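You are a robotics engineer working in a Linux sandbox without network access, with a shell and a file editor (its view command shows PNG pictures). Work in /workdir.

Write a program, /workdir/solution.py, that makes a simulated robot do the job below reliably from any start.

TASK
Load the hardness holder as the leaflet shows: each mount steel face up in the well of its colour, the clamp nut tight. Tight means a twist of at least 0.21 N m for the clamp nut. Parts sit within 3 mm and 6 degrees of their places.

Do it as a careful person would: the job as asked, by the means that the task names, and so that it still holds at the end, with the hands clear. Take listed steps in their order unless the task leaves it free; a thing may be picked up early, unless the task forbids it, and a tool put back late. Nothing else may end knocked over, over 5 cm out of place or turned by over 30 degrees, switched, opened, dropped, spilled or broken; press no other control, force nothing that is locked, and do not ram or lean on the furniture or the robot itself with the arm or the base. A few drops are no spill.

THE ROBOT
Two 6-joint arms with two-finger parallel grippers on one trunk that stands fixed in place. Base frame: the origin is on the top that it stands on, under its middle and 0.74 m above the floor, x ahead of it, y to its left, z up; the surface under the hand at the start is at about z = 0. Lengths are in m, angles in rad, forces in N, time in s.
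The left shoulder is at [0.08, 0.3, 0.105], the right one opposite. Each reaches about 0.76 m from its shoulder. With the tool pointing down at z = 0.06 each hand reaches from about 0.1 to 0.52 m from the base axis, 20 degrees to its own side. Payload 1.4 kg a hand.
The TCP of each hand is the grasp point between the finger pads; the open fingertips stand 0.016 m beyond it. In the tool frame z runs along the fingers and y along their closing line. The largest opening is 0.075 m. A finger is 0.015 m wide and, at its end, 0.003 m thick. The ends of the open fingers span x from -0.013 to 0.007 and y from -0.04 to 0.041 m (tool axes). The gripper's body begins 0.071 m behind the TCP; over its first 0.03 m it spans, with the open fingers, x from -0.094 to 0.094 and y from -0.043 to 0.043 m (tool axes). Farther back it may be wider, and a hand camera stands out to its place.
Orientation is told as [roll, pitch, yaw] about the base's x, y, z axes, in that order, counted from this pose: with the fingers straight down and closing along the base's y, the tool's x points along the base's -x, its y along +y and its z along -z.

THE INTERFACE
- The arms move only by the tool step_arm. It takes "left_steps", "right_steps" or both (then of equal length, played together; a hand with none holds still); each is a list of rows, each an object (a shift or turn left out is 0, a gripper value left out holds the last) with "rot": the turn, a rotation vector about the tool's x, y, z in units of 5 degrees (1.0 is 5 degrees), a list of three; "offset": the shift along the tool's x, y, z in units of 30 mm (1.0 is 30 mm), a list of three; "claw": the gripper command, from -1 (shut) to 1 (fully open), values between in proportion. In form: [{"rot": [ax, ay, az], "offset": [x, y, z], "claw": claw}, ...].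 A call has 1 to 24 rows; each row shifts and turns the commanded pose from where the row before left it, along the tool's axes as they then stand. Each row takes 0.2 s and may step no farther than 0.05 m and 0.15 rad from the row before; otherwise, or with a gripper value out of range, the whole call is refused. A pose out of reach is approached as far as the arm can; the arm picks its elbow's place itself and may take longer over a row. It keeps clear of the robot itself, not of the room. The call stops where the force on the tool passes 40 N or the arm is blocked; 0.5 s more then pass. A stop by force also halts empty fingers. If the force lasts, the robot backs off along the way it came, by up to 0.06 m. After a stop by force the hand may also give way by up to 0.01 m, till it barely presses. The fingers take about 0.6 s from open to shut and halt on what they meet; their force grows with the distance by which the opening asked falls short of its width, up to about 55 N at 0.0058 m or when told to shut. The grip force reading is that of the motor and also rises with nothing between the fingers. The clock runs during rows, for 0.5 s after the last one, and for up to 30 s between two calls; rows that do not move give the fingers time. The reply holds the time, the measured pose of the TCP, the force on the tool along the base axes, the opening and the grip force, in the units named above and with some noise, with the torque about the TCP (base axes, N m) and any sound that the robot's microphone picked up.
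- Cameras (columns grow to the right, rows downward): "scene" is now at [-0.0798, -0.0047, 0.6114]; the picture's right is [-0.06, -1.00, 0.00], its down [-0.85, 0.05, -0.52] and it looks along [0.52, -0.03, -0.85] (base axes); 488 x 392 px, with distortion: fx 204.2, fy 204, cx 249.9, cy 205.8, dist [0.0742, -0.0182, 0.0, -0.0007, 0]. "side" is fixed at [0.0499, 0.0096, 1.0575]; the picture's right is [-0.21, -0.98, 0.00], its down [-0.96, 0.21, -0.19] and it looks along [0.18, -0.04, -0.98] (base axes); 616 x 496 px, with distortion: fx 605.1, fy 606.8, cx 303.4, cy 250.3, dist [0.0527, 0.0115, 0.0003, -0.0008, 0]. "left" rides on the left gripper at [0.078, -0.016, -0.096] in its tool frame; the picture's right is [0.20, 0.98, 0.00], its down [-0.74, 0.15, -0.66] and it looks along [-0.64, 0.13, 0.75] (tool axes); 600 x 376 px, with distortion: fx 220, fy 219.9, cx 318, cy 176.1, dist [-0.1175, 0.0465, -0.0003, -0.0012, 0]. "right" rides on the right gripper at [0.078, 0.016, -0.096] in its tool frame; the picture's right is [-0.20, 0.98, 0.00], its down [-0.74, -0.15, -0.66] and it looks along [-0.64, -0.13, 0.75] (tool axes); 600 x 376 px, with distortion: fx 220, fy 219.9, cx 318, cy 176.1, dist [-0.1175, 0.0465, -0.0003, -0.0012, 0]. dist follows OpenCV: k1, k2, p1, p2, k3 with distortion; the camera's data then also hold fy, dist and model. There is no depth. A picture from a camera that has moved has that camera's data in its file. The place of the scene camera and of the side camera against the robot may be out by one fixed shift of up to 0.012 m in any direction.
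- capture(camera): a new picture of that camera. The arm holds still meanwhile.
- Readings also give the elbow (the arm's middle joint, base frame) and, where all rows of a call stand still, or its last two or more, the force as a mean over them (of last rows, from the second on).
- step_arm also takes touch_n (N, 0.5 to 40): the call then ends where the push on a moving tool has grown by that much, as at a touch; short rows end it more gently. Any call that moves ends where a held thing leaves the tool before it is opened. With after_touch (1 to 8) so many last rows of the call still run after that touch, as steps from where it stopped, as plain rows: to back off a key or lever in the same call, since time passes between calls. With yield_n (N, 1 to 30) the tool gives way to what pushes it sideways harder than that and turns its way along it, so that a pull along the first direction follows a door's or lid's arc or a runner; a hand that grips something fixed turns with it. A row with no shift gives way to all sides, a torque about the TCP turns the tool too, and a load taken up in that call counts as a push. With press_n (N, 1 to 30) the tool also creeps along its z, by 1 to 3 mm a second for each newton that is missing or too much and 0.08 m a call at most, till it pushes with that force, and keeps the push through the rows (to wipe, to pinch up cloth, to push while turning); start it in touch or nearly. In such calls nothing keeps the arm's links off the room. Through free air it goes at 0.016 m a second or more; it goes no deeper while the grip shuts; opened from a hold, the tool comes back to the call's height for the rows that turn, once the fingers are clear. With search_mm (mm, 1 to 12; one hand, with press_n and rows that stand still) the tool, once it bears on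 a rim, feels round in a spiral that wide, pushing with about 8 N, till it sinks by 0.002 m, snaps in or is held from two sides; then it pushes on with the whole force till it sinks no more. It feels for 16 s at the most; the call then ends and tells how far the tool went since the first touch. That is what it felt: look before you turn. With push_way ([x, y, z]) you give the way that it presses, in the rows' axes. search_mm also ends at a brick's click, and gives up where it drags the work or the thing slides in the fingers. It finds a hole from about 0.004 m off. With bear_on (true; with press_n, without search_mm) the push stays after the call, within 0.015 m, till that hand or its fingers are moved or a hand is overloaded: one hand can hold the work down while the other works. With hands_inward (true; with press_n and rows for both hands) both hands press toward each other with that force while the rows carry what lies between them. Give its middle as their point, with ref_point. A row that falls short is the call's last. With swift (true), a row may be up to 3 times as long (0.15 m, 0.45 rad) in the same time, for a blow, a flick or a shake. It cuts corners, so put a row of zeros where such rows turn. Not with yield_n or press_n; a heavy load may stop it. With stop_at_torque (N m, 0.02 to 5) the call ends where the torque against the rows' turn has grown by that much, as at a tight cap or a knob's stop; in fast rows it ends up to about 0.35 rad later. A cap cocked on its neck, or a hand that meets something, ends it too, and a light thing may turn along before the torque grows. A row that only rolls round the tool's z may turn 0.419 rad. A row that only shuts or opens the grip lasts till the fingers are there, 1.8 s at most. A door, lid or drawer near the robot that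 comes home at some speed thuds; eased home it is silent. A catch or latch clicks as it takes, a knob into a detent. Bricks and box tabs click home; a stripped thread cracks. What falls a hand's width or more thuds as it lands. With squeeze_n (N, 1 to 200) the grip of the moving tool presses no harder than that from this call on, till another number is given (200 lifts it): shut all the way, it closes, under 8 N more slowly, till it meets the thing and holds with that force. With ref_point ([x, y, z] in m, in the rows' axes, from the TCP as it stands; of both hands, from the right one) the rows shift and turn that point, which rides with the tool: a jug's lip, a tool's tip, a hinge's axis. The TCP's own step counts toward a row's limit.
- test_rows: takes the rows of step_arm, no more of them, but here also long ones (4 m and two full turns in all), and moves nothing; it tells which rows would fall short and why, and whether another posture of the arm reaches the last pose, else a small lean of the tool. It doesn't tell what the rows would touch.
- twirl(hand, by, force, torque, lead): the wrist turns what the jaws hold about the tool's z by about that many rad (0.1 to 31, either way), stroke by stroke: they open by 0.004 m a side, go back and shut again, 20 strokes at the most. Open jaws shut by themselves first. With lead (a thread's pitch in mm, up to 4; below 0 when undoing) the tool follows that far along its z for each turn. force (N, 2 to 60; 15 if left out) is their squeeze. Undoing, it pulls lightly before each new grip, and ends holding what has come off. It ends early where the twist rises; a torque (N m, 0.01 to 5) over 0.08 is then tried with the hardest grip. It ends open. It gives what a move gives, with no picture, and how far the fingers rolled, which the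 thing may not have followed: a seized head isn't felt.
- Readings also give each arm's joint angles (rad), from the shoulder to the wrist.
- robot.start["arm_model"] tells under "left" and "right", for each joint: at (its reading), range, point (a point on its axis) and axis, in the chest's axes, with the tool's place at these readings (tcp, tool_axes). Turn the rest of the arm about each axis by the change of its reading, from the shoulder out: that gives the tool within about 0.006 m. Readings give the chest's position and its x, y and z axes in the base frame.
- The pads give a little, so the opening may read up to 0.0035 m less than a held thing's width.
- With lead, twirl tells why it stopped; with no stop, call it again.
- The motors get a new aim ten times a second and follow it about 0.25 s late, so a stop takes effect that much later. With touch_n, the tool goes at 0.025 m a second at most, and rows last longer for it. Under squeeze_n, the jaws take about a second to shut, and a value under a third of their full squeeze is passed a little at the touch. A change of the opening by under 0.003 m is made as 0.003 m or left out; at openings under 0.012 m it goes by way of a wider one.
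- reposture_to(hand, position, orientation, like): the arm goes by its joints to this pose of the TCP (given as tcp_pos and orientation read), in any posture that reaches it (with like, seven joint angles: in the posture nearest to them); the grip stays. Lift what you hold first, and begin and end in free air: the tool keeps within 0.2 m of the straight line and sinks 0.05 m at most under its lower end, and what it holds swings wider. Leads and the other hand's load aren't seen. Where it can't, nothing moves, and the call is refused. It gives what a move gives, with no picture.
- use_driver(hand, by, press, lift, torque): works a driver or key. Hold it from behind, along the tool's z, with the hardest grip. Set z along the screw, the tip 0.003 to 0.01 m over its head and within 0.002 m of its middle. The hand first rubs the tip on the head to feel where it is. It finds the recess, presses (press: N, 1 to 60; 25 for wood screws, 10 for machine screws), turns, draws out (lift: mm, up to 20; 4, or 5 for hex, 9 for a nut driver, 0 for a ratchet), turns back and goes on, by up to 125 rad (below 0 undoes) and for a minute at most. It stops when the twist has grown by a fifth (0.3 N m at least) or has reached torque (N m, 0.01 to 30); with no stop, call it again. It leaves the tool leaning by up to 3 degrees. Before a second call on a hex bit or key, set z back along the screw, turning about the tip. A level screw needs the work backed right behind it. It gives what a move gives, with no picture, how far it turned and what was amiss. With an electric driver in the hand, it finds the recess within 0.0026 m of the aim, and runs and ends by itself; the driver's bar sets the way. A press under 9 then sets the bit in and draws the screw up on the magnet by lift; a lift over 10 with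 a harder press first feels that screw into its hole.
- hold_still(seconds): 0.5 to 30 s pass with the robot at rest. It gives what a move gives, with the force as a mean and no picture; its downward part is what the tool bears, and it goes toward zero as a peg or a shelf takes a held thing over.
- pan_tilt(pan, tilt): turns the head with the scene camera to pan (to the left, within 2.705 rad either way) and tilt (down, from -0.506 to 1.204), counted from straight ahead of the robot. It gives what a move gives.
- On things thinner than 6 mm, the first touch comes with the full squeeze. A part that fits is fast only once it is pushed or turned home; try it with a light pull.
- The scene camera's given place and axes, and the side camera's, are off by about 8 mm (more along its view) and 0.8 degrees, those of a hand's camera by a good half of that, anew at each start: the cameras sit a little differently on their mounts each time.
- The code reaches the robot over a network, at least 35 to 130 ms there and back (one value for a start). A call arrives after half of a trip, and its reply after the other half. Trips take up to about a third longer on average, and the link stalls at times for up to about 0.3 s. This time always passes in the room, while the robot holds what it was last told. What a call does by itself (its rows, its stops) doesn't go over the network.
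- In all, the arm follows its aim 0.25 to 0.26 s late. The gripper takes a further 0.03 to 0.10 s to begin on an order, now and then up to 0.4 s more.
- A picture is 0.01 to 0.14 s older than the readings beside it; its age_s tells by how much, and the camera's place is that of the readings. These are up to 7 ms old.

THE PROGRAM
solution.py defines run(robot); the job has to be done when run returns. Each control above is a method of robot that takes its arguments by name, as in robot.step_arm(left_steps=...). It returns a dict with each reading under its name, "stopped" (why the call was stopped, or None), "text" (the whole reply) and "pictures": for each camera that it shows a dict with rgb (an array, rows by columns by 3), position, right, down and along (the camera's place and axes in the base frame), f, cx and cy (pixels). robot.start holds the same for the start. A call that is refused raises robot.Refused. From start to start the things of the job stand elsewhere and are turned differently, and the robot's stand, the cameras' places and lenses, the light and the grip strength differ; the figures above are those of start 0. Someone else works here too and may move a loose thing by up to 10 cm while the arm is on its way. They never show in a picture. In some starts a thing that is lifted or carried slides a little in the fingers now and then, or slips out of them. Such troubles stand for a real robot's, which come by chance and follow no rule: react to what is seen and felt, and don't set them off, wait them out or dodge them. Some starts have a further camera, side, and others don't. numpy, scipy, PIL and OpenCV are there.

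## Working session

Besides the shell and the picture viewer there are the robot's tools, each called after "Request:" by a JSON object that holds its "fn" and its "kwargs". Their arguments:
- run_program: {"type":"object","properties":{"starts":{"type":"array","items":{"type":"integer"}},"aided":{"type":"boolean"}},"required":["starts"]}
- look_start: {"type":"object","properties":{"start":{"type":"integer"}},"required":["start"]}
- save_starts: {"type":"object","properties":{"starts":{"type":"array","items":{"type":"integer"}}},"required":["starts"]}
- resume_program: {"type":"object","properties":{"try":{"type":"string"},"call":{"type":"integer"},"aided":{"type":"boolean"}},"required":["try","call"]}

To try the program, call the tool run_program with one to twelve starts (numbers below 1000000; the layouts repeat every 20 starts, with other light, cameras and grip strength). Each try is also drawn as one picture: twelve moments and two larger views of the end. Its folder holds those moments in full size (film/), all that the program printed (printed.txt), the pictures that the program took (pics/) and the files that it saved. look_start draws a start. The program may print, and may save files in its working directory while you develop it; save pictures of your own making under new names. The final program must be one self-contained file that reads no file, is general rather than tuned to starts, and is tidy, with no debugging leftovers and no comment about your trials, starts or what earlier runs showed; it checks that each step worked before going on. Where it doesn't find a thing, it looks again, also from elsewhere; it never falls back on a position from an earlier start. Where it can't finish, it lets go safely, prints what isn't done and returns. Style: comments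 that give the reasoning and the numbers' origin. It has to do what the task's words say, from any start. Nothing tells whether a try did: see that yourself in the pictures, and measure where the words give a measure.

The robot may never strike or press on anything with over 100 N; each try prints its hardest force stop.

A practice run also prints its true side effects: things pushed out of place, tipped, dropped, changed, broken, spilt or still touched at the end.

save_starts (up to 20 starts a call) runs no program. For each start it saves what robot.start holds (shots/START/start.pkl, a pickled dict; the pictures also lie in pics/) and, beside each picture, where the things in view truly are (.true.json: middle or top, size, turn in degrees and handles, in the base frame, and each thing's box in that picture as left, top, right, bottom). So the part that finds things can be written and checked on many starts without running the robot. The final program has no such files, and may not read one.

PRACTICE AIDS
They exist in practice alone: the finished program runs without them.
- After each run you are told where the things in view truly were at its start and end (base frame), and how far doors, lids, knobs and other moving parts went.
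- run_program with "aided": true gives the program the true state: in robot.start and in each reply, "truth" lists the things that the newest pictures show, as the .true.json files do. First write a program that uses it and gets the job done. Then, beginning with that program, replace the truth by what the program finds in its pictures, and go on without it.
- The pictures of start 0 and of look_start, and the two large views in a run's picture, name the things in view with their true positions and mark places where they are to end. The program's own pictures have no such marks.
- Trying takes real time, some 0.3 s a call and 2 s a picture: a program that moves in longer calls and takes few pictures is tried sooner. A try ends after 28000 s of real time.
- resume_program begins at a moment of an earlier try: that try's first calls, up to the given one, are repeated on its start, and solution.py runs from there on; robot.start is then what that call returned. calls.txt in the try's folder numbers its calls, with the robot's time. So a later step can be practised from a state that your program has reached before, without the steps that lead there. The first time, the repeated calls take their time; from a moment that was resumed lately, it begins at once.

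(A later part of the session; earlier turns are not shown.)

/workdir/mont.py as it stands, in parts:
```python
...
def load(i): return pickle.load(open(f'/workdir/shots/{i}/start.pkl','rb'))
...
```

View /workdir/v/a.png

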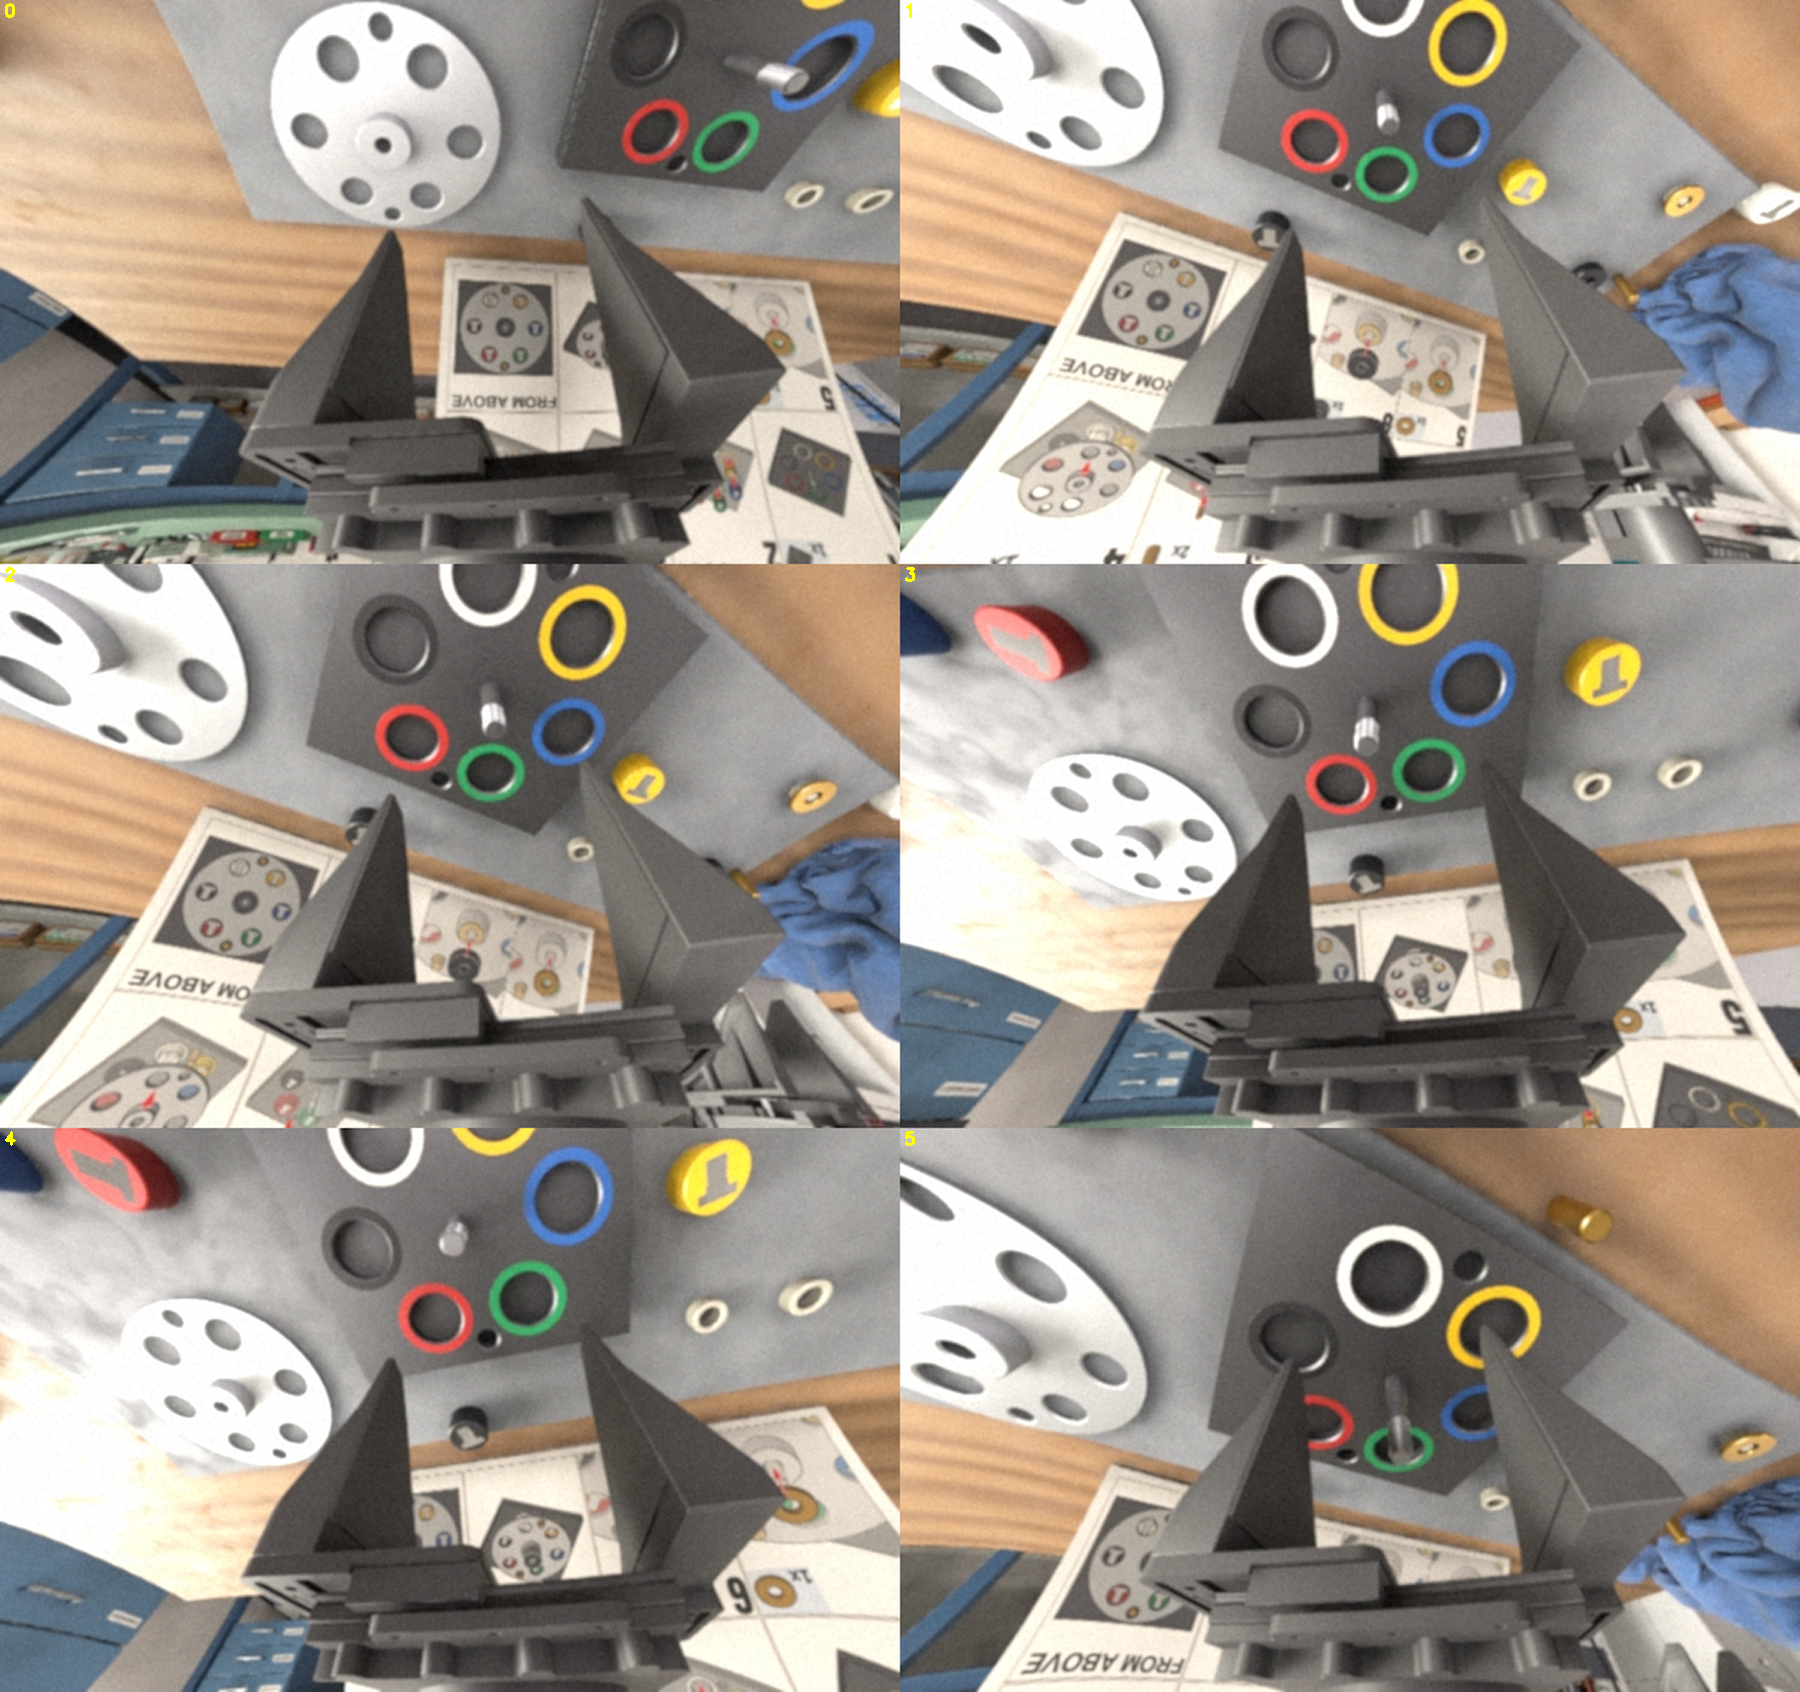

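View /workdir/v/b.png

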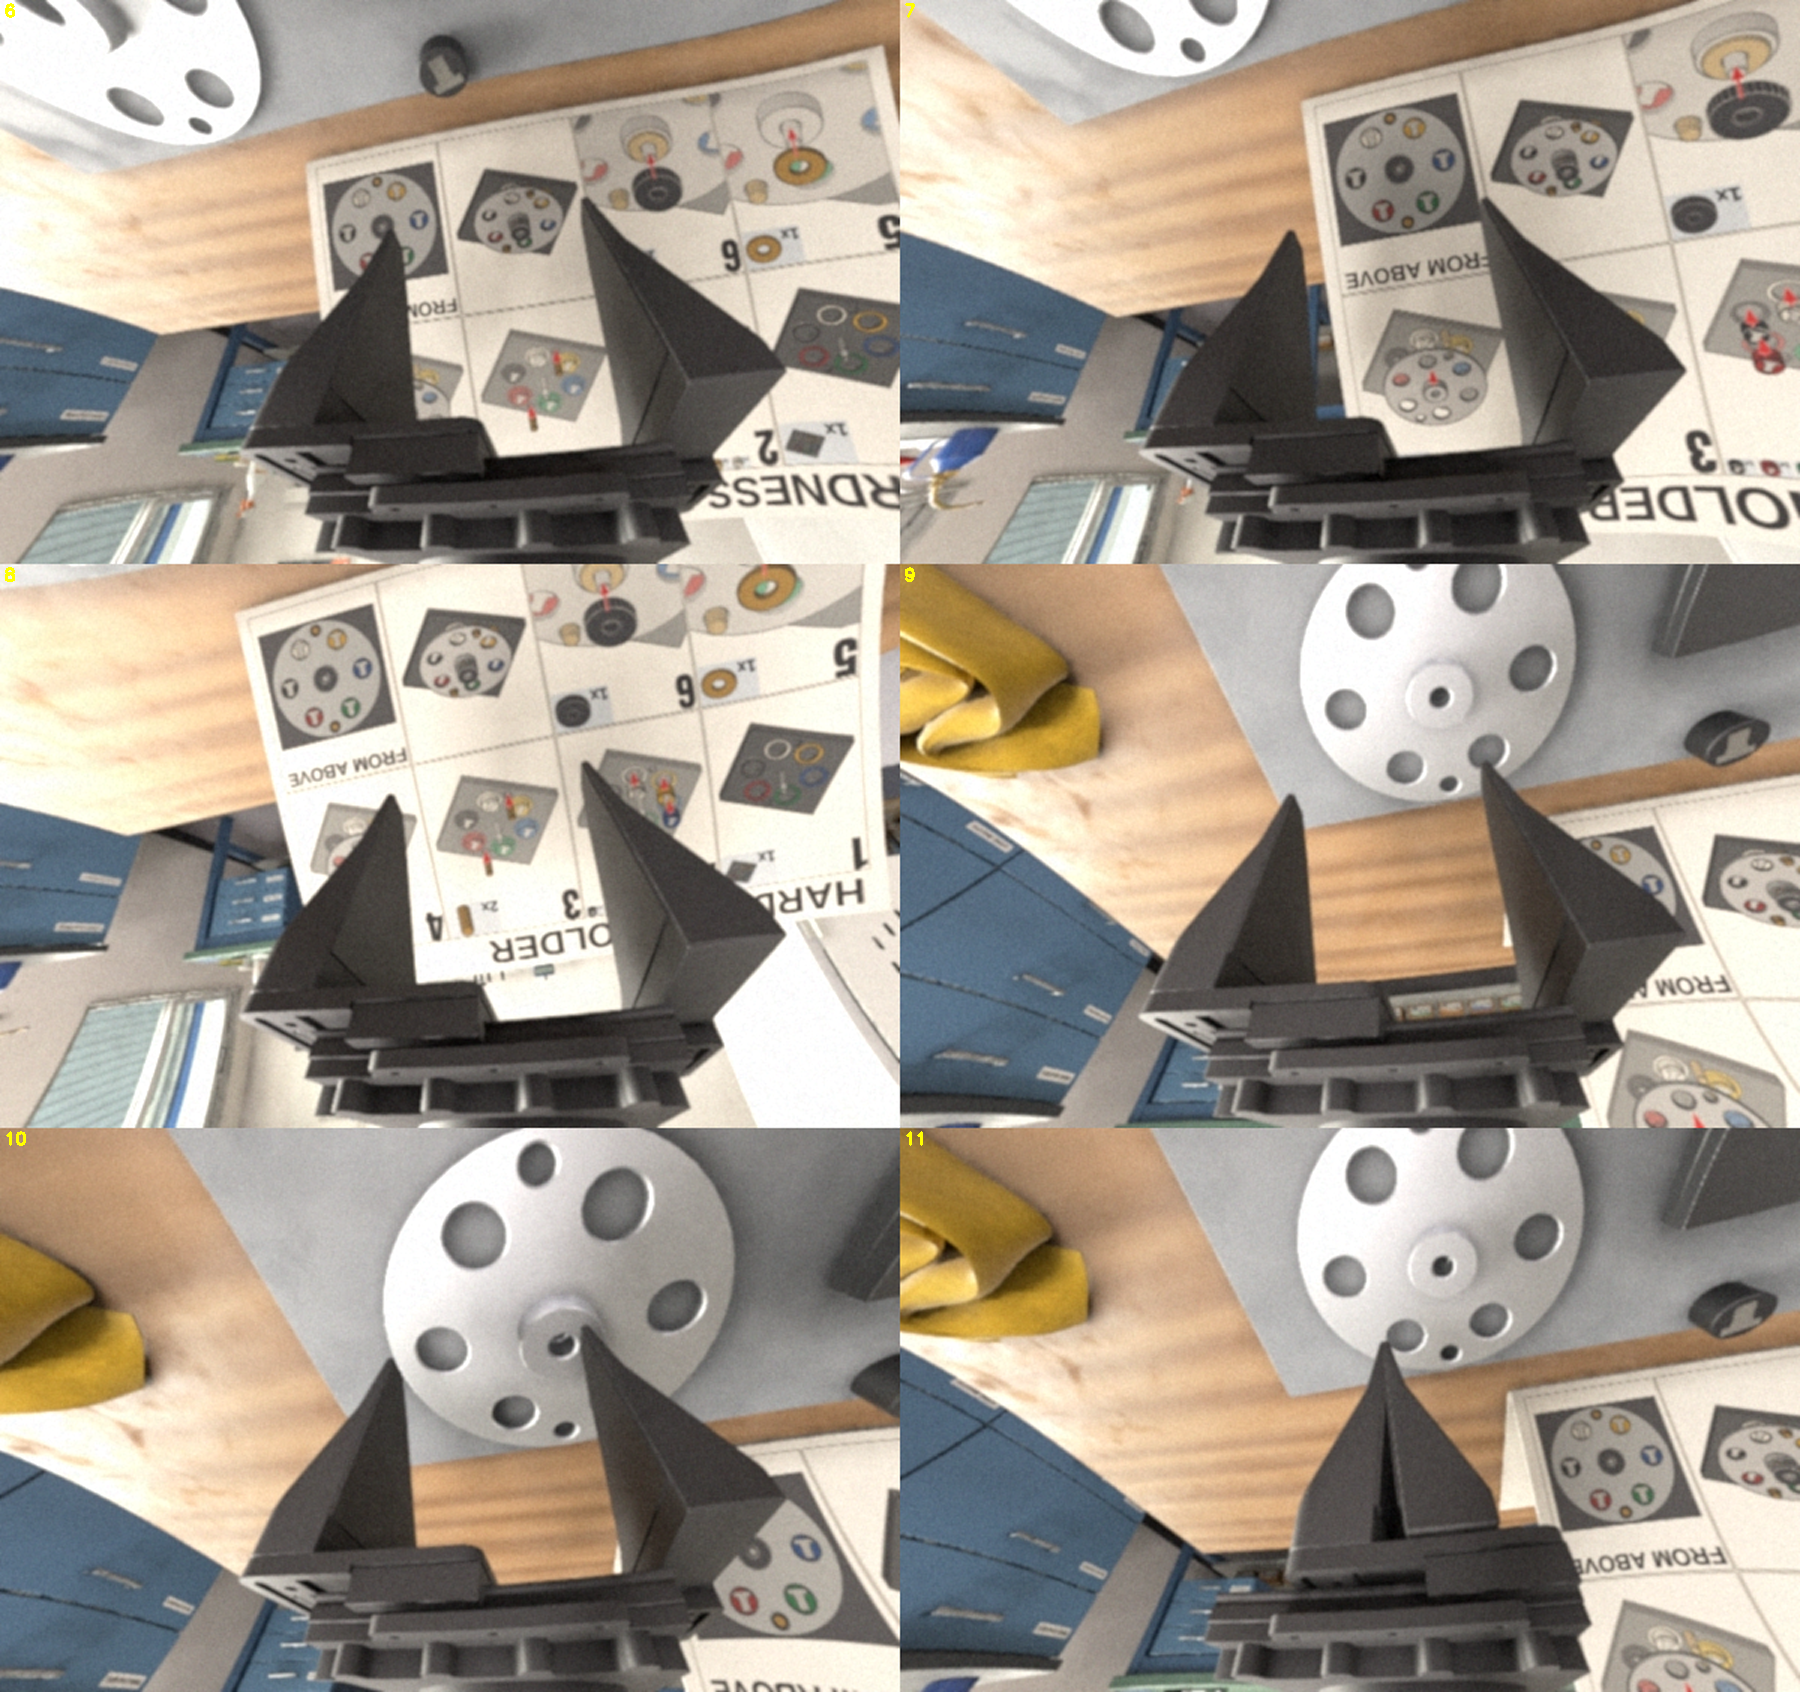

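View /workdir/v/c.png

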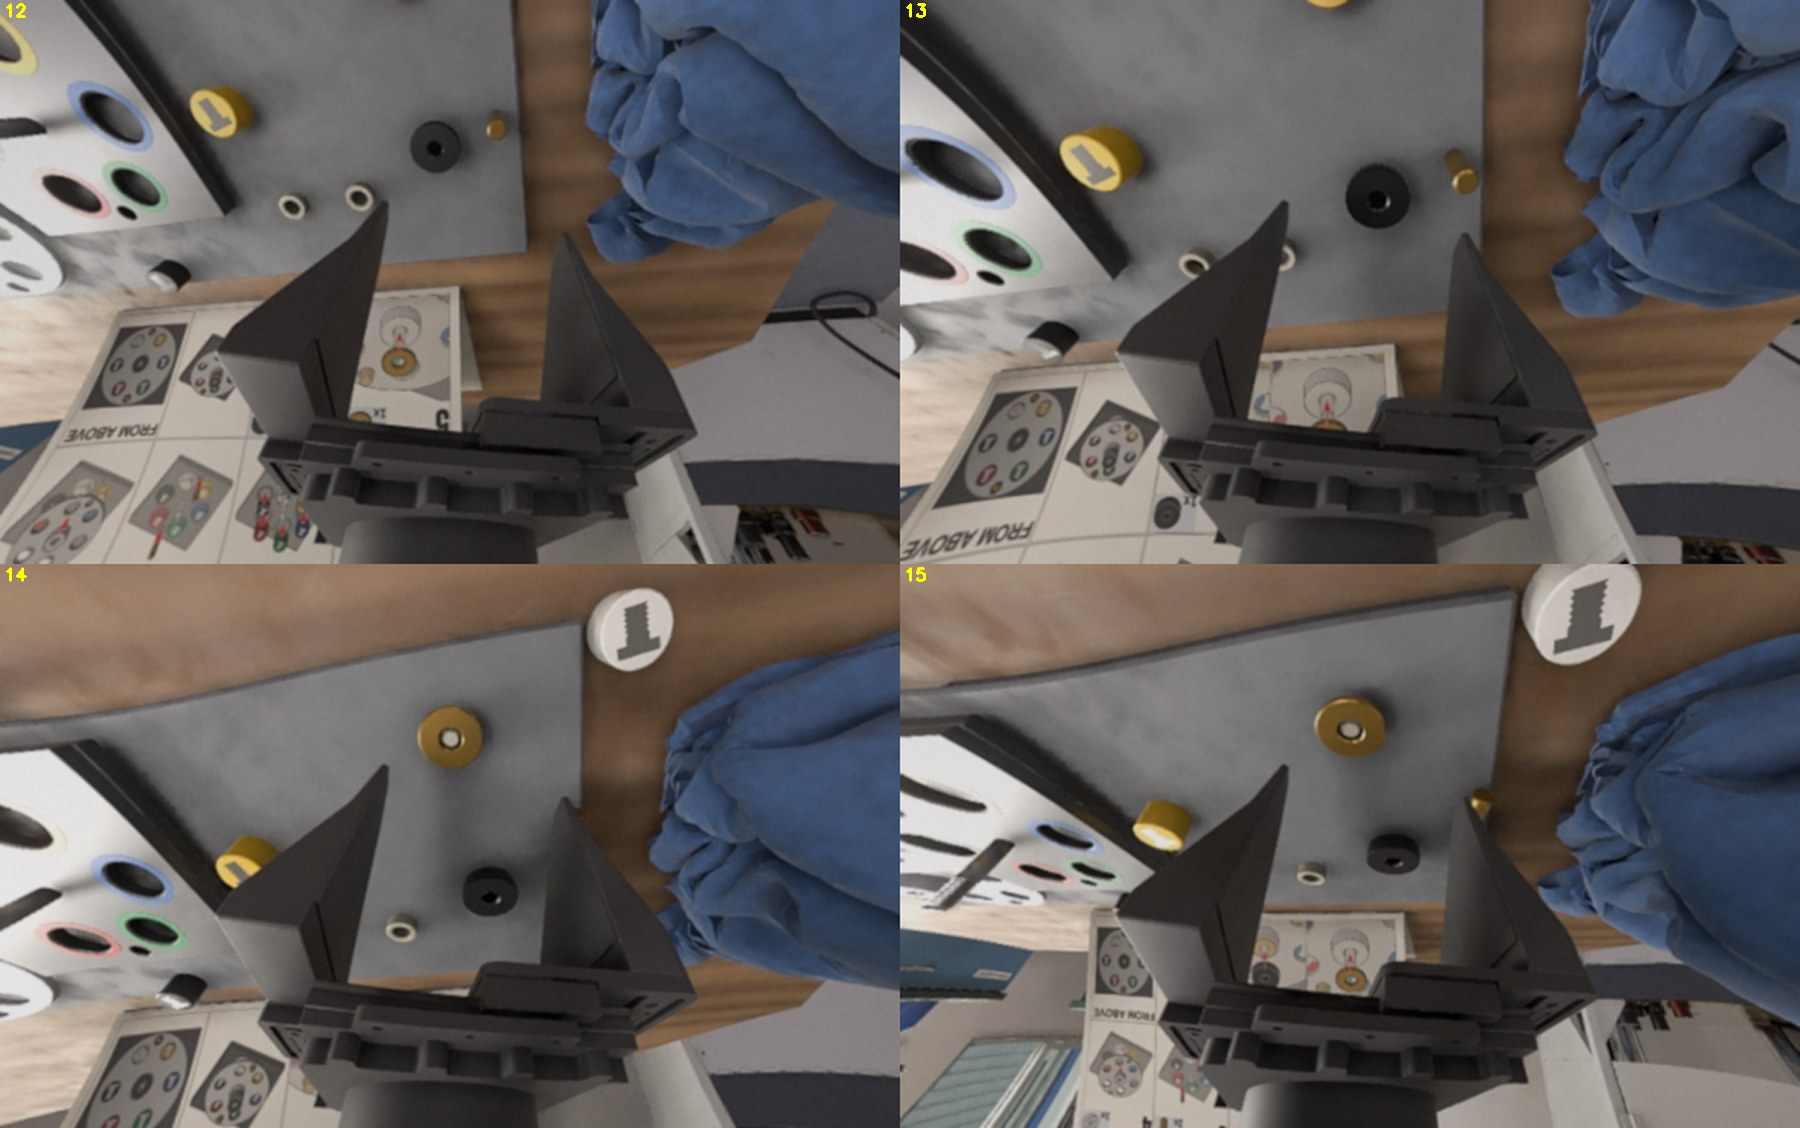

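```bash
cd /workdir; cat > kin0.py <<'E'
from mont import *
from scipy.spatial.transform import Rotation as Rot
np.set_printoptions(precision=4,suppress=True,linewidth=200)
J=[0,1,3,4,5,6]
def fk(m,q):
    R=np.eye(3);t=np.zeros(3);pts=[];ax=[]
    for i,j in enumerate(J):
        a=np.array(m['axis'][j]);a/=np.linalg.norm(a);p=np.array(m['point'][j])
        pts.append(R@p+t);ax.append(R@a)
        Ri=Rot.from_rotvec(a*(q[i]-m['at'][j])).as_matrix()
        t=t+R@(p-Ri@p);R=R@Ri
    return R@np.array(m['tcp'])+t,R@np.array(m['tool_axes']).T,np.array(pts),np.array(ax)
if __name__=='__main__':
  for h in('left','right'):
    A=[]
    for i in range(20):
        m=load(i)['arm_model'][h]
        p,R,pts,ax=fk(m,[0,0,np.pi/2,np.pi/2,np.pi/2,0])
        A.append(np.r_[p,R.ravel(),pts.ravel(),ax.ravel()])
    A=np.array(A);print(h,A.mean(0).reshape(-1,3),A.std(0).max())
  print([load(i)['chest position'] for i in range(20)])
  for i in range(20):
    d=load(i);print(i,[(c,d['pictures'][c]['rgb'].shape[:2],d['pictures'][c]['f'],d['pictures'][c]['cx'],d['pictures'][c]['cy']) for c in('scene','left','right')],d['pictures']['scene']['position'])
E
python3 kin0.py
```

```text
left [[ 0.281   0.3     0.0837]
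 [-1.     -0.     -0.    ]
 [-0.      1.     -0.    ]
 [ 0.     -0.     -1.    ]
 [ 0.06    0.3    -0.0409]
 [ 0.08    0.3    -0.    ]
 [ 0.08    0.3     0.264 ]
 [ 0.325   0.3     0.324 ]
 [ 0.3645  0.3     0.25  ]
 [ 0.325   0.3     0.2147]
 [ 0.      0.     -1.    ]
 [-0.      1.      0.    ]
 [-0.      1.      0.    ]
 [-0.      1.      0.    ]
 [ 1.      0.     -0.    ]
 [ 0.      0.      1.    ]] 9.528759233162731e-05
right [[ 0.281  -0.3     0.0837]
 [-1.     -0.     -0.    ]
 [-0.      1.     -0.    ]
 [-0.     -0.     -1.    ]
 [ 0.06   -0.3    -0.0409]
 [ 0.08   -0.3    -0.    ]
 [ 0.08   -0.3     0.264 ]
 [ 0.325  -0.3     0.324 ]
 [ 0.3645 -0.3     0.25  ]
 [ 0.325  -0.3     0.2147]
 [ 0.      0.      1.    ]
 [-0.      1.      0.    ]
 [-0.      1.     -0.    ]
 [-0.      1.      0.    ]
 [-1.     -0.     -0.    ]
 [-0.     -0.     -1.    ]] 8.633369442062e-05
[[-0.0, 0.0, 0.1051], [-0.0002, -0.0, 0.1051], [0.0001, 0.0001, 0.105], [-0.0001, -0.0001, 0.1051], [-0.0001, 0.0, 0.1049], [-0.0001, -0.0, 0.105], [-0.0, -0.0001, 0.105], [-0.0002, 0.0002, 0.1051], [-0.0, 0.0, 0.1049], [0.0001, 0.0, 0.105], [-0.0, -0.0001, 0.1052], [0.0, 0.0001, 0.105], [0.0, 0.0, 0.1051], [0.0, 0.0, 0.105], [-0.0001, 0.0, 0.1051], [-0.0001, -0.0001, 0.105], [0.0003, 0.0, 0.1051], [0.0, -0.0001, 0.1052], [-0.0, 0.0001, 0.105], [0.0001, -0.0001, 0.1049]]
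0 [('scene', (392, 488), 204.2, 249.9, 205.8), ('left', (376, 600), 220.0, 318.0, 176.1), ('right', (376, 600), 220.0, 318.0, 176.1)] [-0.0798 -0.0047  0.6114]
1 [('scene', (392, 488), 230.3, 249.9, 205.8), ('left', (376, 600), 220.0, 318.0, 176.1), ('right', (376, 600), 220.0, 318.0, 176.1)] [-0.0916 -0.0232  0.6042]
2 [('scene', (392, 488), 255.6, 249.9, 205.8), ('left', (376, 600), 220.0, 318.0, 176.1), ('right', (376, 600), 220.0, 318.0, 176.1)] [-0.0732 -0.0146  0.6195]
3 [('scene', (392, 488), 230.8, 249.9, 205.8), ('left', (376, 600), 220.0, 318.0, 176.1), ('right', (376, 600), 220.0, 318.0, 176.1)] [-0.0747 -0.0188  0.6189]
4 [('scene', (392, 488), 247.0, 249.9, 205.8), ('left', (376, 600), 220.0, 318.0, 176.1), ('right', (376, 600), 220.0, 318.0, 176.1)] [-0.075  -0.0065  0.6165]
5 [('scene', (392, 488), 185.7, 249.9, 205.8), ('left', (376, 600), 220.0, 318.0, 176.1), ('right', (376, 600), 220.0, 318.0, 176.1)] [-0.0847 -0.0257  0.608 ]
6 [('scene', (392, 488), 230.8, 249.9, 205.8), ('left', (376, 600), 220.0, 318.0, 176.1), ('right', (376, 600), 220.0, 318.0, 176.1)] [-0.077  -0.0155  0.6156]
7 [('scene', (392, 488), 198.3, 249.9, 205.8), ('left', (376, 600), 220.0, 318.0, 176.1), ('right', (376, 600), 220.0, 318.0, 176.1)] [-0.088  -0.0125  0.605 ]
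8 [('scene', (392, 488), 185.8, 249.9, 205.8), ('left', (376, 600), 220.0, 318.0, 176.1), ('right', (376, 600), 220.0, 318.0, 176.1)] [-0.0804 -0.0039  0.6108]
9 [('scene', (392, 488), 195.5, 249.9, 205.8), ('left', (376, 600), 220.0, 318.0, 176.1), ('right', (376, 600), 220.0, 318.0, 176.1)] [-0.078  -0.0062  0.6133]
10 [('scene', (392, 488), 245.6, 249.9, 205.8), ('left', (376, 600), 220.0, 318.0, 176.1), ('right', (376, 600), 220.0, 318.0, 176.1)] [-0.0827  0.0071  0.6089]
11 [('scene', (392, 488), 222.5, 249.9, 205.8), ('left', (376, 600), 220.0, 318.0, 176.1), ('right', (376, 600), 220.0, 318.0, 176.1)] [-0.0809  0.0087  0.6107]
12 [('scene', (392, 488), 227.5, 249.9, 205.8), ('left', (376, 600), 220.0, 318.0, 176.1), ('right', (376, 600), 220.0, 318.0, 176.1)] [-0.0849  0.0014  0.6066]
13 [('scene', (392, 488), 224.7, 249.9, 205.8), ('left', (376, 600), 220.0, 318.0, 176.1), ('right', (376, 600), 220.0, 318.0, 176.1)] [-0.0826  0.0011  0.6087]
14 [('scene', (392, 488), 234.2, 249.9, 205.8), ('left', (376, 600), 220.0, 318.0, 176.1), ('right', (376, 600), 220.0, 318.0, 176.1)] [-0.0786 -0.0046  0.6126]
15 [('scene', (392, 488), 191.6, 249.9, 205.8), ('left', (376, 600), 220.0, 318.0, 176.1), ('right', (376, 600), 220.0, 318.0, 176.1)] [-0.0812 -0.0006  0.6099]
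16 [('scene', (392, 488), 234.1, 249.9, 205.8), ('left', (376, 600), 220.0, 318.0, 176.1), ('right', (376, 600), 220.0, 318.0, 176.1)] [-0.0797 -0.0035  0.6114]
17 [('scene', (392, 488), 201.7, 249.9, 205.8), ('left', (376, 600), 220.0, 318.0, 176.1), ('right', (376, 600), 220.0, 318.0, 176.1)] [-0.075 -0.011  0.617]
18 [('scene', (392, 488), 207.4, 249.9, 205.8), ('left', (376, 600), 220.0, 318.0, 176.1), ('right', (376, 600), 220.0, 318.0, 176.1)] [-0.0776 -0.0176  0.6153]
19 [('scene', (392, 488), 229.1, 249.9, 205.8), ('left', (376, 600), 220.0, 318.0, 176.1), ('right', (376, 600), 220.0, 318.0, 176.1)] [-0.0836  0.0013  0.6078]
```

```bash
cd /workdir; cat > kin.py <<'E'
import numpy as np
from scipy.spatial.transform import Rotation as Rot
np.set_printoptions(precision=4,suppress=True,linewidth=200)
R0=np.diag([-1.,1,-1])
def rpy(o): return Rot.from_euler('xyz',o).as_matrix()@R0
def rx(a): c,s=np.cos(a),np.sin(a);return np.array([[1,0,0],[0,c,-s],[0,s,c]])
def ry(a): c,s=np.cos(a),np.sin(a);return np.array([[c,0,s],[0,1,0],[-s,0,c]])
def rz(a): c,s=np.cos(a),np.sin(a);return np.array([[c,-s,0],[s,c,0],[0,0,1]])
SIDE={'left':1,'right':-1}
def fk(h,q,full=False):
    p=np.array([0.06,0.3*SIDE[h],0.105]);R=np.eye(3);P=[];A=[]
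    for a,f,ax,l in zip(q,(rz,ry,ry,ry,rx,rz),(2,1,1,1,0,2),([.02,0,0],[0,0,.264],[.245,0,.06],[0,0,-.074],[0,0,0],[-.044,0,-.1663])):
        P.append(p);A.append(R[:,ax]);R=R@f(a);p=p+R@l
    if full: return p,R@R0,np.array(P),np.array(A)
    return p,R@R0
def ik(h,p,R):
    W=p-R@[.044,0,.1663]-[0.06,0.3*SIDE[h],0.105]
    a1=np.arctan2(W[1],W[0])
    ph,a5,a6=Rot.from_matrix(rz(-a1)@R@R0).as_euler('YXZ')
    u=np.hypot(W[0],W[1])-.02+.074*np.sin(ph);v=W[2]+.074*np.cos(ph)
    L1=.264;L2=np.hypot(.245,.06);d=np.hypot(u,v)
    a2=np.arctan2(u,v)-np.arccos((L1*L1+d*d-L2*L2)/(2*L1*d))
    a3=np.arccos((d*d-L1*L1-L2*L2)/(2*L1*L2))-np.arctan2(.245,.06)
    return np.array([a1,a2,a3,ph-a2-a3,a5,a6])
def meas(r,h): return np.array(r[h+'_tcp_pos']),rpy(r[h+'_orientation'])
def joints(r,h):
    j=r[h+'_joint angles'];s=SIDE[h]
    return np.array([-s*j[0],j[1],j[3]-np.pi/2,j[4]-np.pi/2,s*(j[5]-np.pi/2),s*j[6]])
E
python3 -c "
from kin import *
import pickle
L=pickle.load(open('runs/003_start0/log.pkl','rb'))
pq={}
for e in L:
    if e[0]!='go':continue
    h,p,R,r=e[1:]
    qc=ik(h,p,R);qm=ik(h,*meas(r,h))
    print(h[0],np.round((qm-joints(r,h))*1e3),'lag',np.round((qm-qc)*1e3),'dq',np.round((qm-pq.get(h,qm))*1e3))
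    pq[h]=qm
" | awk 'NR<=12||NR>=46'
```

```text
r [-1.  2. -1.  1.  0.  2.] lag [ -3.  21. -20. -16.  18. -21.] dq [0. 0. 0. 0. 0. 0.]
r [ 0. -1. -0.  1.  1. -0.] lag [ -2. -17.  18. -23.  14.  14.] dq [ 490.  117. -159.   34.   -4. -105.]
r [ 0.  0.  0.  0.  0. -0.] lag [ -0.  -8. -21.  42.  14.  11.] dq [  2.  -1. 133. -97.  -1.  -3.]
r [ 0. -0. -1.  2.  1. -1.] lag [  7.  27. -16.  21.  11.  32.] dq [ -75.   -0.   53.  -32.   -2. -596.]
r [-0.  1. -1.  1.  0.  1.] lag [  4. -21.  23. -45. -26. -21.] dq [ -74.  163. -213.  125.   52.   26.]
r [-1.  0.  0.  1. -0.  1.] lag [ -8.  26. -17.  38.  19. -27.] dq [ 174. -274.  510. -295.  -44.  500.]
r [-0. -0. -2.  1.  0.  0.] lag [ -9.  22.  21. -49.  14.  -7.] dq [  -1.  -23. -260.  229.   -5.   20.]
r [ 1. -1.  0. -0. -0. -1.] lag [  1. -18.  11.  21.  20.  27.] dq [-275.  353. -563.   -8. -105. -365.]
r [ 1. -1. -0.  0. -0. -0.] lag [ -5. -17.   9.  30. -17. -24.] dq [-210.    2.   -3.   -8.   13.  147.]
r [ 0.  5. -8.  4. -0. -0.] lag [-77.  nan  nan  nan  70.  88.] dq [ 233.  151. -465.  147.  -72. -159.]
r [1. 0. 2. 0. 0. 1.] lag [-100.   46.   23.   -6.  -16.   76.] dq [-568. -326.  917. -128.  135.  490.]
r [ 0. -0.  0. -0.  1.  0.] lag [-103.   58.   16.   17.  -16.   93.] dq [  -3.  -12.  263. -223.    0.   18.]
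l [ 1.  0.  2. -2. -0. -0.] lag [  2.  24.  -9. -27. -18.   9.] dq [0. 0. 0. 0. 0. 0.]
l [ 0. -2. -0.  0. -1. -0.] lag [  1. -21.  -7.  34. -13. -17.] dq [-109.   28.  227. -237.    5.   82.]
l [-0.  3. -1.  0.  2. -0.] lag [  4.  23. -12.  30.  -9. -21.] dq [-125. -204.  332.  -94.    3.  124.]
l [ 1. -0.  1.  0. -0. -0.] lag [ 10.  16. -14.  45. -26. -17.] dq [ -58. -329.  281. -280.   86.   52.]
l [-1.  1. -2.  2.  1.  2.] lag [ -9. -17.  22. -75.  22.  12.] dq [  45.  256. -573.  534.  -55.  -19.]/workdir/kin.py:22: RuntimeWarning: invalid value encountered in arccos
  a2=np.arctan2(u,v)-np.arccos((L1*L1+d*d-L2*L2)/(2*L1*d))
/workdir/kin.py:23: RuntimeWarning: invalid value encountered in arccos
  a3=np.arccos((d*d-L1*L1-L2*L2)/(2*L1*L2))-np.arctan2(.245,.06)
```

```bash
cd /workdir; cat > explib.py <<'E'
import pickle,time
LOG=[]
LO=np.array([-2.5,-1.5,-1.53,-3.10,-1.5,-2.05]);HI=np.array([2.5,2.05,1.48,-0.036,1.5,2.05])
def ok(q,m=0.08): return np.all(np.isfinite(q)) and np.all(q>LO+m) and np.all(q<HI-m)
class Arm:
    def __init__(s,robot,h):
        s.r=robot;s.h=h
        s.p,s.R=meas(robot.start,h);s.last=robot.start
    def rowsto(s,poses,claw=None):
        rows=[]
        for p,R in poses:
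            r={'offset':list(s.R.T@(p-s.p)/0.03),'rot':list(Rot.from_matrix(s.R.T@R).as_rotvec()/np.radians(5))}
            if claw is not None:r['claw']=claw
            rows.append(r);s.p,s.R=p,R
        return rows
    def send(s,rows,tag='',**k):
        r=s.r.step_arm(**{s.h+'_steps':rows},**k);s.last=r
        LOG.append(('go',s.h,s.p,s.R,{a:b for a,b in r.items() if a!='truth'},tag,len(rows)))
        if r['stopped']: print('STOP',r['stopped'])
        return r
    def goq(s,q,tag='',step=0.035,hold=0,claw=None,**k):
        q0=ik(s.h,s.p,s.R);n=1
        while 1:
            P=[fk(s.h,q0+(q-q0)*i/n) for i in range(n+1)]
            if all(np.linalg.norm(a[0]-b[0])<step and Rot.from_matrix(a[1].T@b[1]).magnitude()<0.14 for a,b in zip(P,P[1:])):break
            n+=1
        P=P[1:]+[P[-1]]*hold
        while P:
            r=s.send(s.rowsto(P[:24],claw),tag,**k);P=P[24:]
        return r
    def go(s,p,o,tag='',step=0.03,claw=None,hold=0,**k):
        p=np.array(p,float);R=rpy(np.radians(o)) if np.ndim(o)==1 else o
        rv=Rot.from_matrix(s.R.T@R).as_rotvec()
        n=max(1,int(np.ceil(max(np.linalg.norm(p-s.p)/step,np.linalg.norm(rv)/0.12))))
        P=[(s.p+(p-s.p)*i/n,s.R@Rot.from_rotvec(rv*i/n).as_matrix()) for i in range(1,n+1)]
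        P+=[P[-1]]*hold
        while P:
            r=s.send(s.rowsto(P[:24],claw),tag,**k);P=P[24:]
        return r
    def q(s): return ik(s.h,*meas(s.last,s.h))
    def cap(s,tag='',c=None):
        c=c or s.h
        r=s.r.capture(camera=c);LOG.append(('cap',c,r,s.last,tag));return r
E
cat > e2.py <<'E'
def run(robot):
    rng=np.random.default_rng(1)
    H=np.array([t['centre'] for t in robot.start['truth'] if t['name']=='holder base'][0]);H[2]=0
    LOG.append(('start',robot.start))
    for h in('right','left'):
        A=Arm(robot,h);home=(A.p,A.R)
        A.go(A.p+[-.03,0,.04],[0,-5,0])
        az=np.arctan2(H[1]-.3*SIDE[h],H[0]-.06)
        k=0
        while k<22:
            yaw=az+rng.uniform(-1.3,1.3);pit=rng.uniform(-.45,.2);roll=rng.uniform(-.1,.1)
            R=rz(yaw)@ry(pit)@rx(roll)@R0
            p=H+rz(yaw)@[rng.uniform(-.04,.04),rng.uniform(-.05,.05),rng.uniform(.125,.17)]
            with np.errstate(all='ignore'): q=ik(h,p,R)
            if not ok(q,0.12) or q[2]<-1.0: continue
            A.goq(q,'big');A.cap();k+=1
            if k%6==1:
                A.goq(q,'hold');A.goq(q,'hold',hold=10);A.cap()
                sg=rng.choice([-1,1],6);D=np.array([.007,.02,.02,.03,.017,.022])
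                for f in [1,1.5,1.75,2,1,0,-0.25,-.5,-1,0,1,1.25]:
                    A.goq(q+sg*D*f,'small')
                A.cap()
        A.go([.35,.3*SIDE[h],.16],[0,-5,0])
    pickle.dump(LOG,open('log.pkl','wb'))
E
cat kin.py explib.py e2.py > solution.py
```

```text
(no output)
```

Request:
{"fn": "run_program", "kwargs": {"starts": [4,11,12], "aided": true}}

```text
start 4: the program ran to its end; ended at 208 s after 220 calls; force stops 0; side effects: none; picture: runs/004_start4/film.png
truly, at the start (base frame, m): polished mount middle [0.382, 0.266, 0.02], turned -40.0 degrees; polished mount middle [0.202, -0.274, 0.02], turned 180.0 degrees; polished mount middle [0.394, 0.125, 0.02], turned -171.0 degrees; polished mount middle [0.155, -0.235, 0.01], turned 110.0 degrees; polished mount middle [0.299, 0.121, 0.02], turned 36.0 degrees; polished mount middle [0.143, 0.286, 0.01], turned -87.0 degrees; guide pin middle [0.404, -0.088, 0.027], turned -81.0 degrees; guide pin middle [0.405, 0.216, 0.027], turned 178.0 degrees; window cover middle [0.355, -0.205, 0.02], turned -90.0 degrees; clamp washer middle [0.23, 0.265, 0.02], turned -90.0 degrees; clamp nut middle [0.28, 0.286, 0.018], turned 76.0 degrees; blue t-shirt middle [0.312, 0.472, 0.044], its own corners (two of the hem, then the upper outer ends) [[0.32, 0.378, 0.003], [0.294, 0.482, 0.002], [0.441, 0.391, 0.012], [0.253, 0.403, 0.001]], the middle of its top edge [0.344, 0.582, 0.005], 12% lying open; yellow duster middle [0.267, -0.489, 0.018], its own corners [[0.304, -0.417, 0.001], [0.345, -0.531, 0.001], [0.293, -0.564, 0.016], [0.185, -0.499, 0.001]], 23% lying open; hardness holder leaflet middle [0.572, 0.034, 0.133], turned -95.0 degrees; grey kit board middle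 [0.315, 0.0, 0.011], turned -90.0 degrees; holder base middle [0.28, 0.0, 0.045], turned -90.0 degrees
truly, at the end (base frame, m): polished mount middle [0.382, 0.266, 0.02], turned -40.0 degrees; polished mount middle [0.202, -0.274, 0.02], turned 180.0 degrees; polished mount middle [0.394, 0.125, 0.02], turned -171.0 degrees; polished mount middle [0.155, -0.235, 0.01], turned 110.0 degrees; polished mount middle [0.299, 0.121, 0.02], turned 36.0 degrees; polished mount middle [0.143, 0.286, 0.01], turned -87.0 degrees; guide pin middle [0.404, -0.088, 0.027], turned -81.0 degrees; guide pin middle [0.405, 0.216, 0.027], turned 178.0 degrees; window cover middle [0.355, -0.205, 0.02], turned -90.0 degrees; clamp washer middle [0.23, 0.265, 0.02], turned -90.0 degrees; clamp nut middle [0.28, 0.286, 0.018], turned 76.0 degrees; blue t-shirt middle [0.312, 0.472, 0.044], its own corners (two of the hem, then the upper outer ends) [[0.32, 0.378, 0.003], [0.294, 0.482, 0.002], [0.441, 0.391, 0.012], [0.253, 0.403, 0.001]], the middle of its top edge [0.344, 0.582, 0.005], 12% lying open; yellow duster middle [0.267, -0.489, 0.018], its own corners [[0.304, -0.417, 0.001], [0.345, -0.531, 0.001], [0.293, -0.564, 0.016], [0.185, -0.499, 0.001]], 23% lying open; grey kit board middle [0.315, 0.0, 0.011], turned -90.0 degrees; holder base middle [0.28, 0.0, 0.045], turned -90.0 degrees; hardness holder leaflet middle [0.572, 0.034, 0.133], turned -95.0 degrees

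start 11: the program ran to its end; ended at 213 s after 220 calls; force stops 0; side effects: none; picture: runs/004_start11/film.png
truly, at the start (base frame, m): polished mount middle [0.429, 0.3, 0.02], turned -126.0 degrees; polished mount middle [0.407, 0.15, 0.02], turned 99.0 degrees; polished mount middle [0.366, 0.409, 0.015], turned -173.0 degrees; polished mount middle [0.178, -0.246, 0.015], turned -9.0 degrees; polished mount middle [0.422, 0.092, 0.02], turned -14.0 degrees; polished mount middle [0.227, 0.389, 0.016], turned 151.0 degrees; guide pin middle [0.416, -0.027, 0.027], turned 178.0 degrees; guide pin middle [0.327, 0.207, 0.027], turned -169.0 degrees; window cover middle [0.355, -0.199, 0.02], turned 178.0 degrees; clamp washer middle [0.23, 0.315, 0.02], turned -90.0 degrees; clamp nut middle [0.159, 0.08, 0.008], turned 135.0 degrees; yellow duster middle [0.267, -0.439, 0.018], its own corners [[0.304, -0.367, 0.001], [0.345, -0.481, 0.001], [0.293, -0.514, 0.016], [0.185, -0.449, 0.001]], 23% lying open; blue t-shirt middle [0.312, 0.522, 0.044], its own corners (two of the hem, then the upper outer ends) [[0.32, 0.428, 0.003], [0.294, 0.532, 0.002], [0.441, 0.441, 0.012], [0.253, 0.453, 0.001]], the middle of its top edge [0.344, 0.632, 0.005], 12% lying open; grey kit board middle [0.315, 0.05, 0.011], turned -90.0 degrees; holder base middle [0.28, 0.05, 0.045], turned -90.0 degrees; hardness holder leaflet middle [0.596, 0.045, 0.133], turned -91.0 degrees
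truly, at the end (base frame, m): polished mount middle [0.429, 0.3, 0.02], turned -126.0 degrees; polished mount middle [0.407, 0.15, 0.02], turned 99.0 degrees; polished mount middle [0.366, 0.409, 0.015], turned -173.0 degrees; polished mount middle [0.178, -0.246, 0.015], turned -9.0 degrees; polished mount middle [0.422, 0.092, 0.02], turned -14.0 degrees; polished mount middle [0.227, 0.389, 0.016], turned 151.0 degrees; guide pin middle [0.416, -0.027, 0.027], turned 178.0 degrees; guide pin middle [0.327, 0.207, 0.027], turned -169.0 degrees; window cover middle [0.355, -0.199, 0.02], turned 178.0 degrees; clamp washer middle [0.23, 0.315, 0.02], turned -90.0 degrees; clamp nut middle [0.159, 0.08, 0.008], turned 135.0 degrees; yellow duster middle [0.267, -0.439, 0.018], its own corners [[0.304, -0.367, 0.001], [0.345, -0.481, 0.001], [0.293, -0.514, 0.016], [0.185, -0.449, 0.001]], 23% lying open; blue t-shirt middle [0.312, 0.522, 0.044], its own corners (two of the hem, then the upper outer ends) [[0.32, 0.428, 0.003], [0.294, 0.532, 0.002], [0.441, 0.441, 0.012], [0.253, 0.453, 0.001]], the middle of its top edge [0.344, 0.632, 0.005], 12% lying open; holder base middle [0.28, 0.05, 0.045], turned -90.0 degrees; grey kit board middle [0.315, 0.05, 0.011], turned -90.0 degrees; hardness holder leaflet middle [0.596, 0.045, 0.133], turned -91.0 degrees

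start 12: the program ran to its end; ended at 223 s after 220 calls; force stops 0; side effects: none; picture: runs/004_start12/film.png
truly, at the start (base frame, m): polished mount middle [0.36, 0.083, 0.02], turned -102.0 degrees; polished mount middle [0.16, -0.18, 0.02], turned -13.0 degrees; polished mount middle [0.251, 0.201, 0.02], turned 162.0 degrees; polished mount middle [0.196, -0.281, 0.02], turned 172.0 degrees; polished mount middle [0.264, 0.339, 0.016], turned 152.0 degrees; polished mount middle [0.162, 0.324, 0.02], turned -57.0 degrees; guide pin middle [0.291, 0.281, 0.027], turned 31.0 degrees; guide pin middle [0.354, 0.023, 0.027], turned 140.0 degrees; window cover middle [0.305, -0.205, 0.02], turned -90.0 degrees; clamp washer middle [0.18, 0.265, 0.02], turned -90.0 degrees; clamp nut middle [0.131, 0.146, 0.013], turned 37.0 degrees; blue t-shirt middle [0.262, 0.472, 0.044], its own corners (two of the hem, then the upper outer ends) [[0.27, 0.378, 0.003], [0.244, 0.482, 0.002], [0.391, 0.391, 0.012], [0.203, 0.403, 0.001]], the middle of its top edge [0.294, 0.582, 0.005], 12% lying open; hardness holder leaflet middle [0.545, -0.047, 0.133], turned -88.0 degrees; yellow duster middle [0.217, -0.489, 0.018], its own corners [[0.254, -0.417, 0.001], [0.295, -0.531, 0.001], [0.243, -0.564, 0.016], [0.135, -0.499, 0.001]], 23% lying open; grey kit board middle [0.265, 0.0, 0.011], turned -90.0 degrees; holder base middle [0.23, 0.0, 0.045], turned -90.0 degrees
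truly, at the end (base frame, m): polished mount middle [0.36, 0.083, 0.02], turned -102.0 degrees; polished mount middle [0.16, -0.18, 0.02], turned -13.0 degrees; polished mount middle [0.251, 0.201, 0.02], turned 162.0 degrees; polished mount middle [0.196, -0.281, 0.02], turned 172.0 degrees; polished mount middle [0.264, 0.339, 0.016], turned 152.0 degrees; polished mount middle [0.162, 0.324, 0.02], turned -57.0 degrees; guide pin middle [0.291, 0.281, 0.027], turned 31.0 degrees; guide pin middle [0.354, 0.023, 0.027], turned 140.0 degrees; window cover middle [0.305, -0.205, 0.02], turned -90.0 degrees; clamp washer middle [0.18, 0.265, 0.02], turned -90.0 degrees; clamp nut middle [0.131, 0.146, 0.013], turned 37.0 degrees; blue t-shirt middle [0.262, 0.472, 0.044], its own corners (two of the hem, then the upper outer ends) [[0.27, 0.378, 0.003], [0.244, 0.482, 0.002], [0.391, 0.391, 0.012], [0.203, 0.403, 0.001]], the middle of its top edge [0.294, 0.582, 0.005], 12% lying open; yellow duster middle [0.217, -0.489, 0.018], its own corners [[0.254, -0.417, 0.001], [0.295, -0.531, 0.001], [0.243, -0.564, 0.016], [0.135, -0.499, 0.001]], 23% lying open; hardness holder leaflet middle [0.545, -0.047, 0.133], turned -88.0 degrees; grey kit board middle [0.265, 0.0, 0.011], turned -90.0 degrees; holder base middle [0.23, 0.0, 0.045], turned -90.0 degrees
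```

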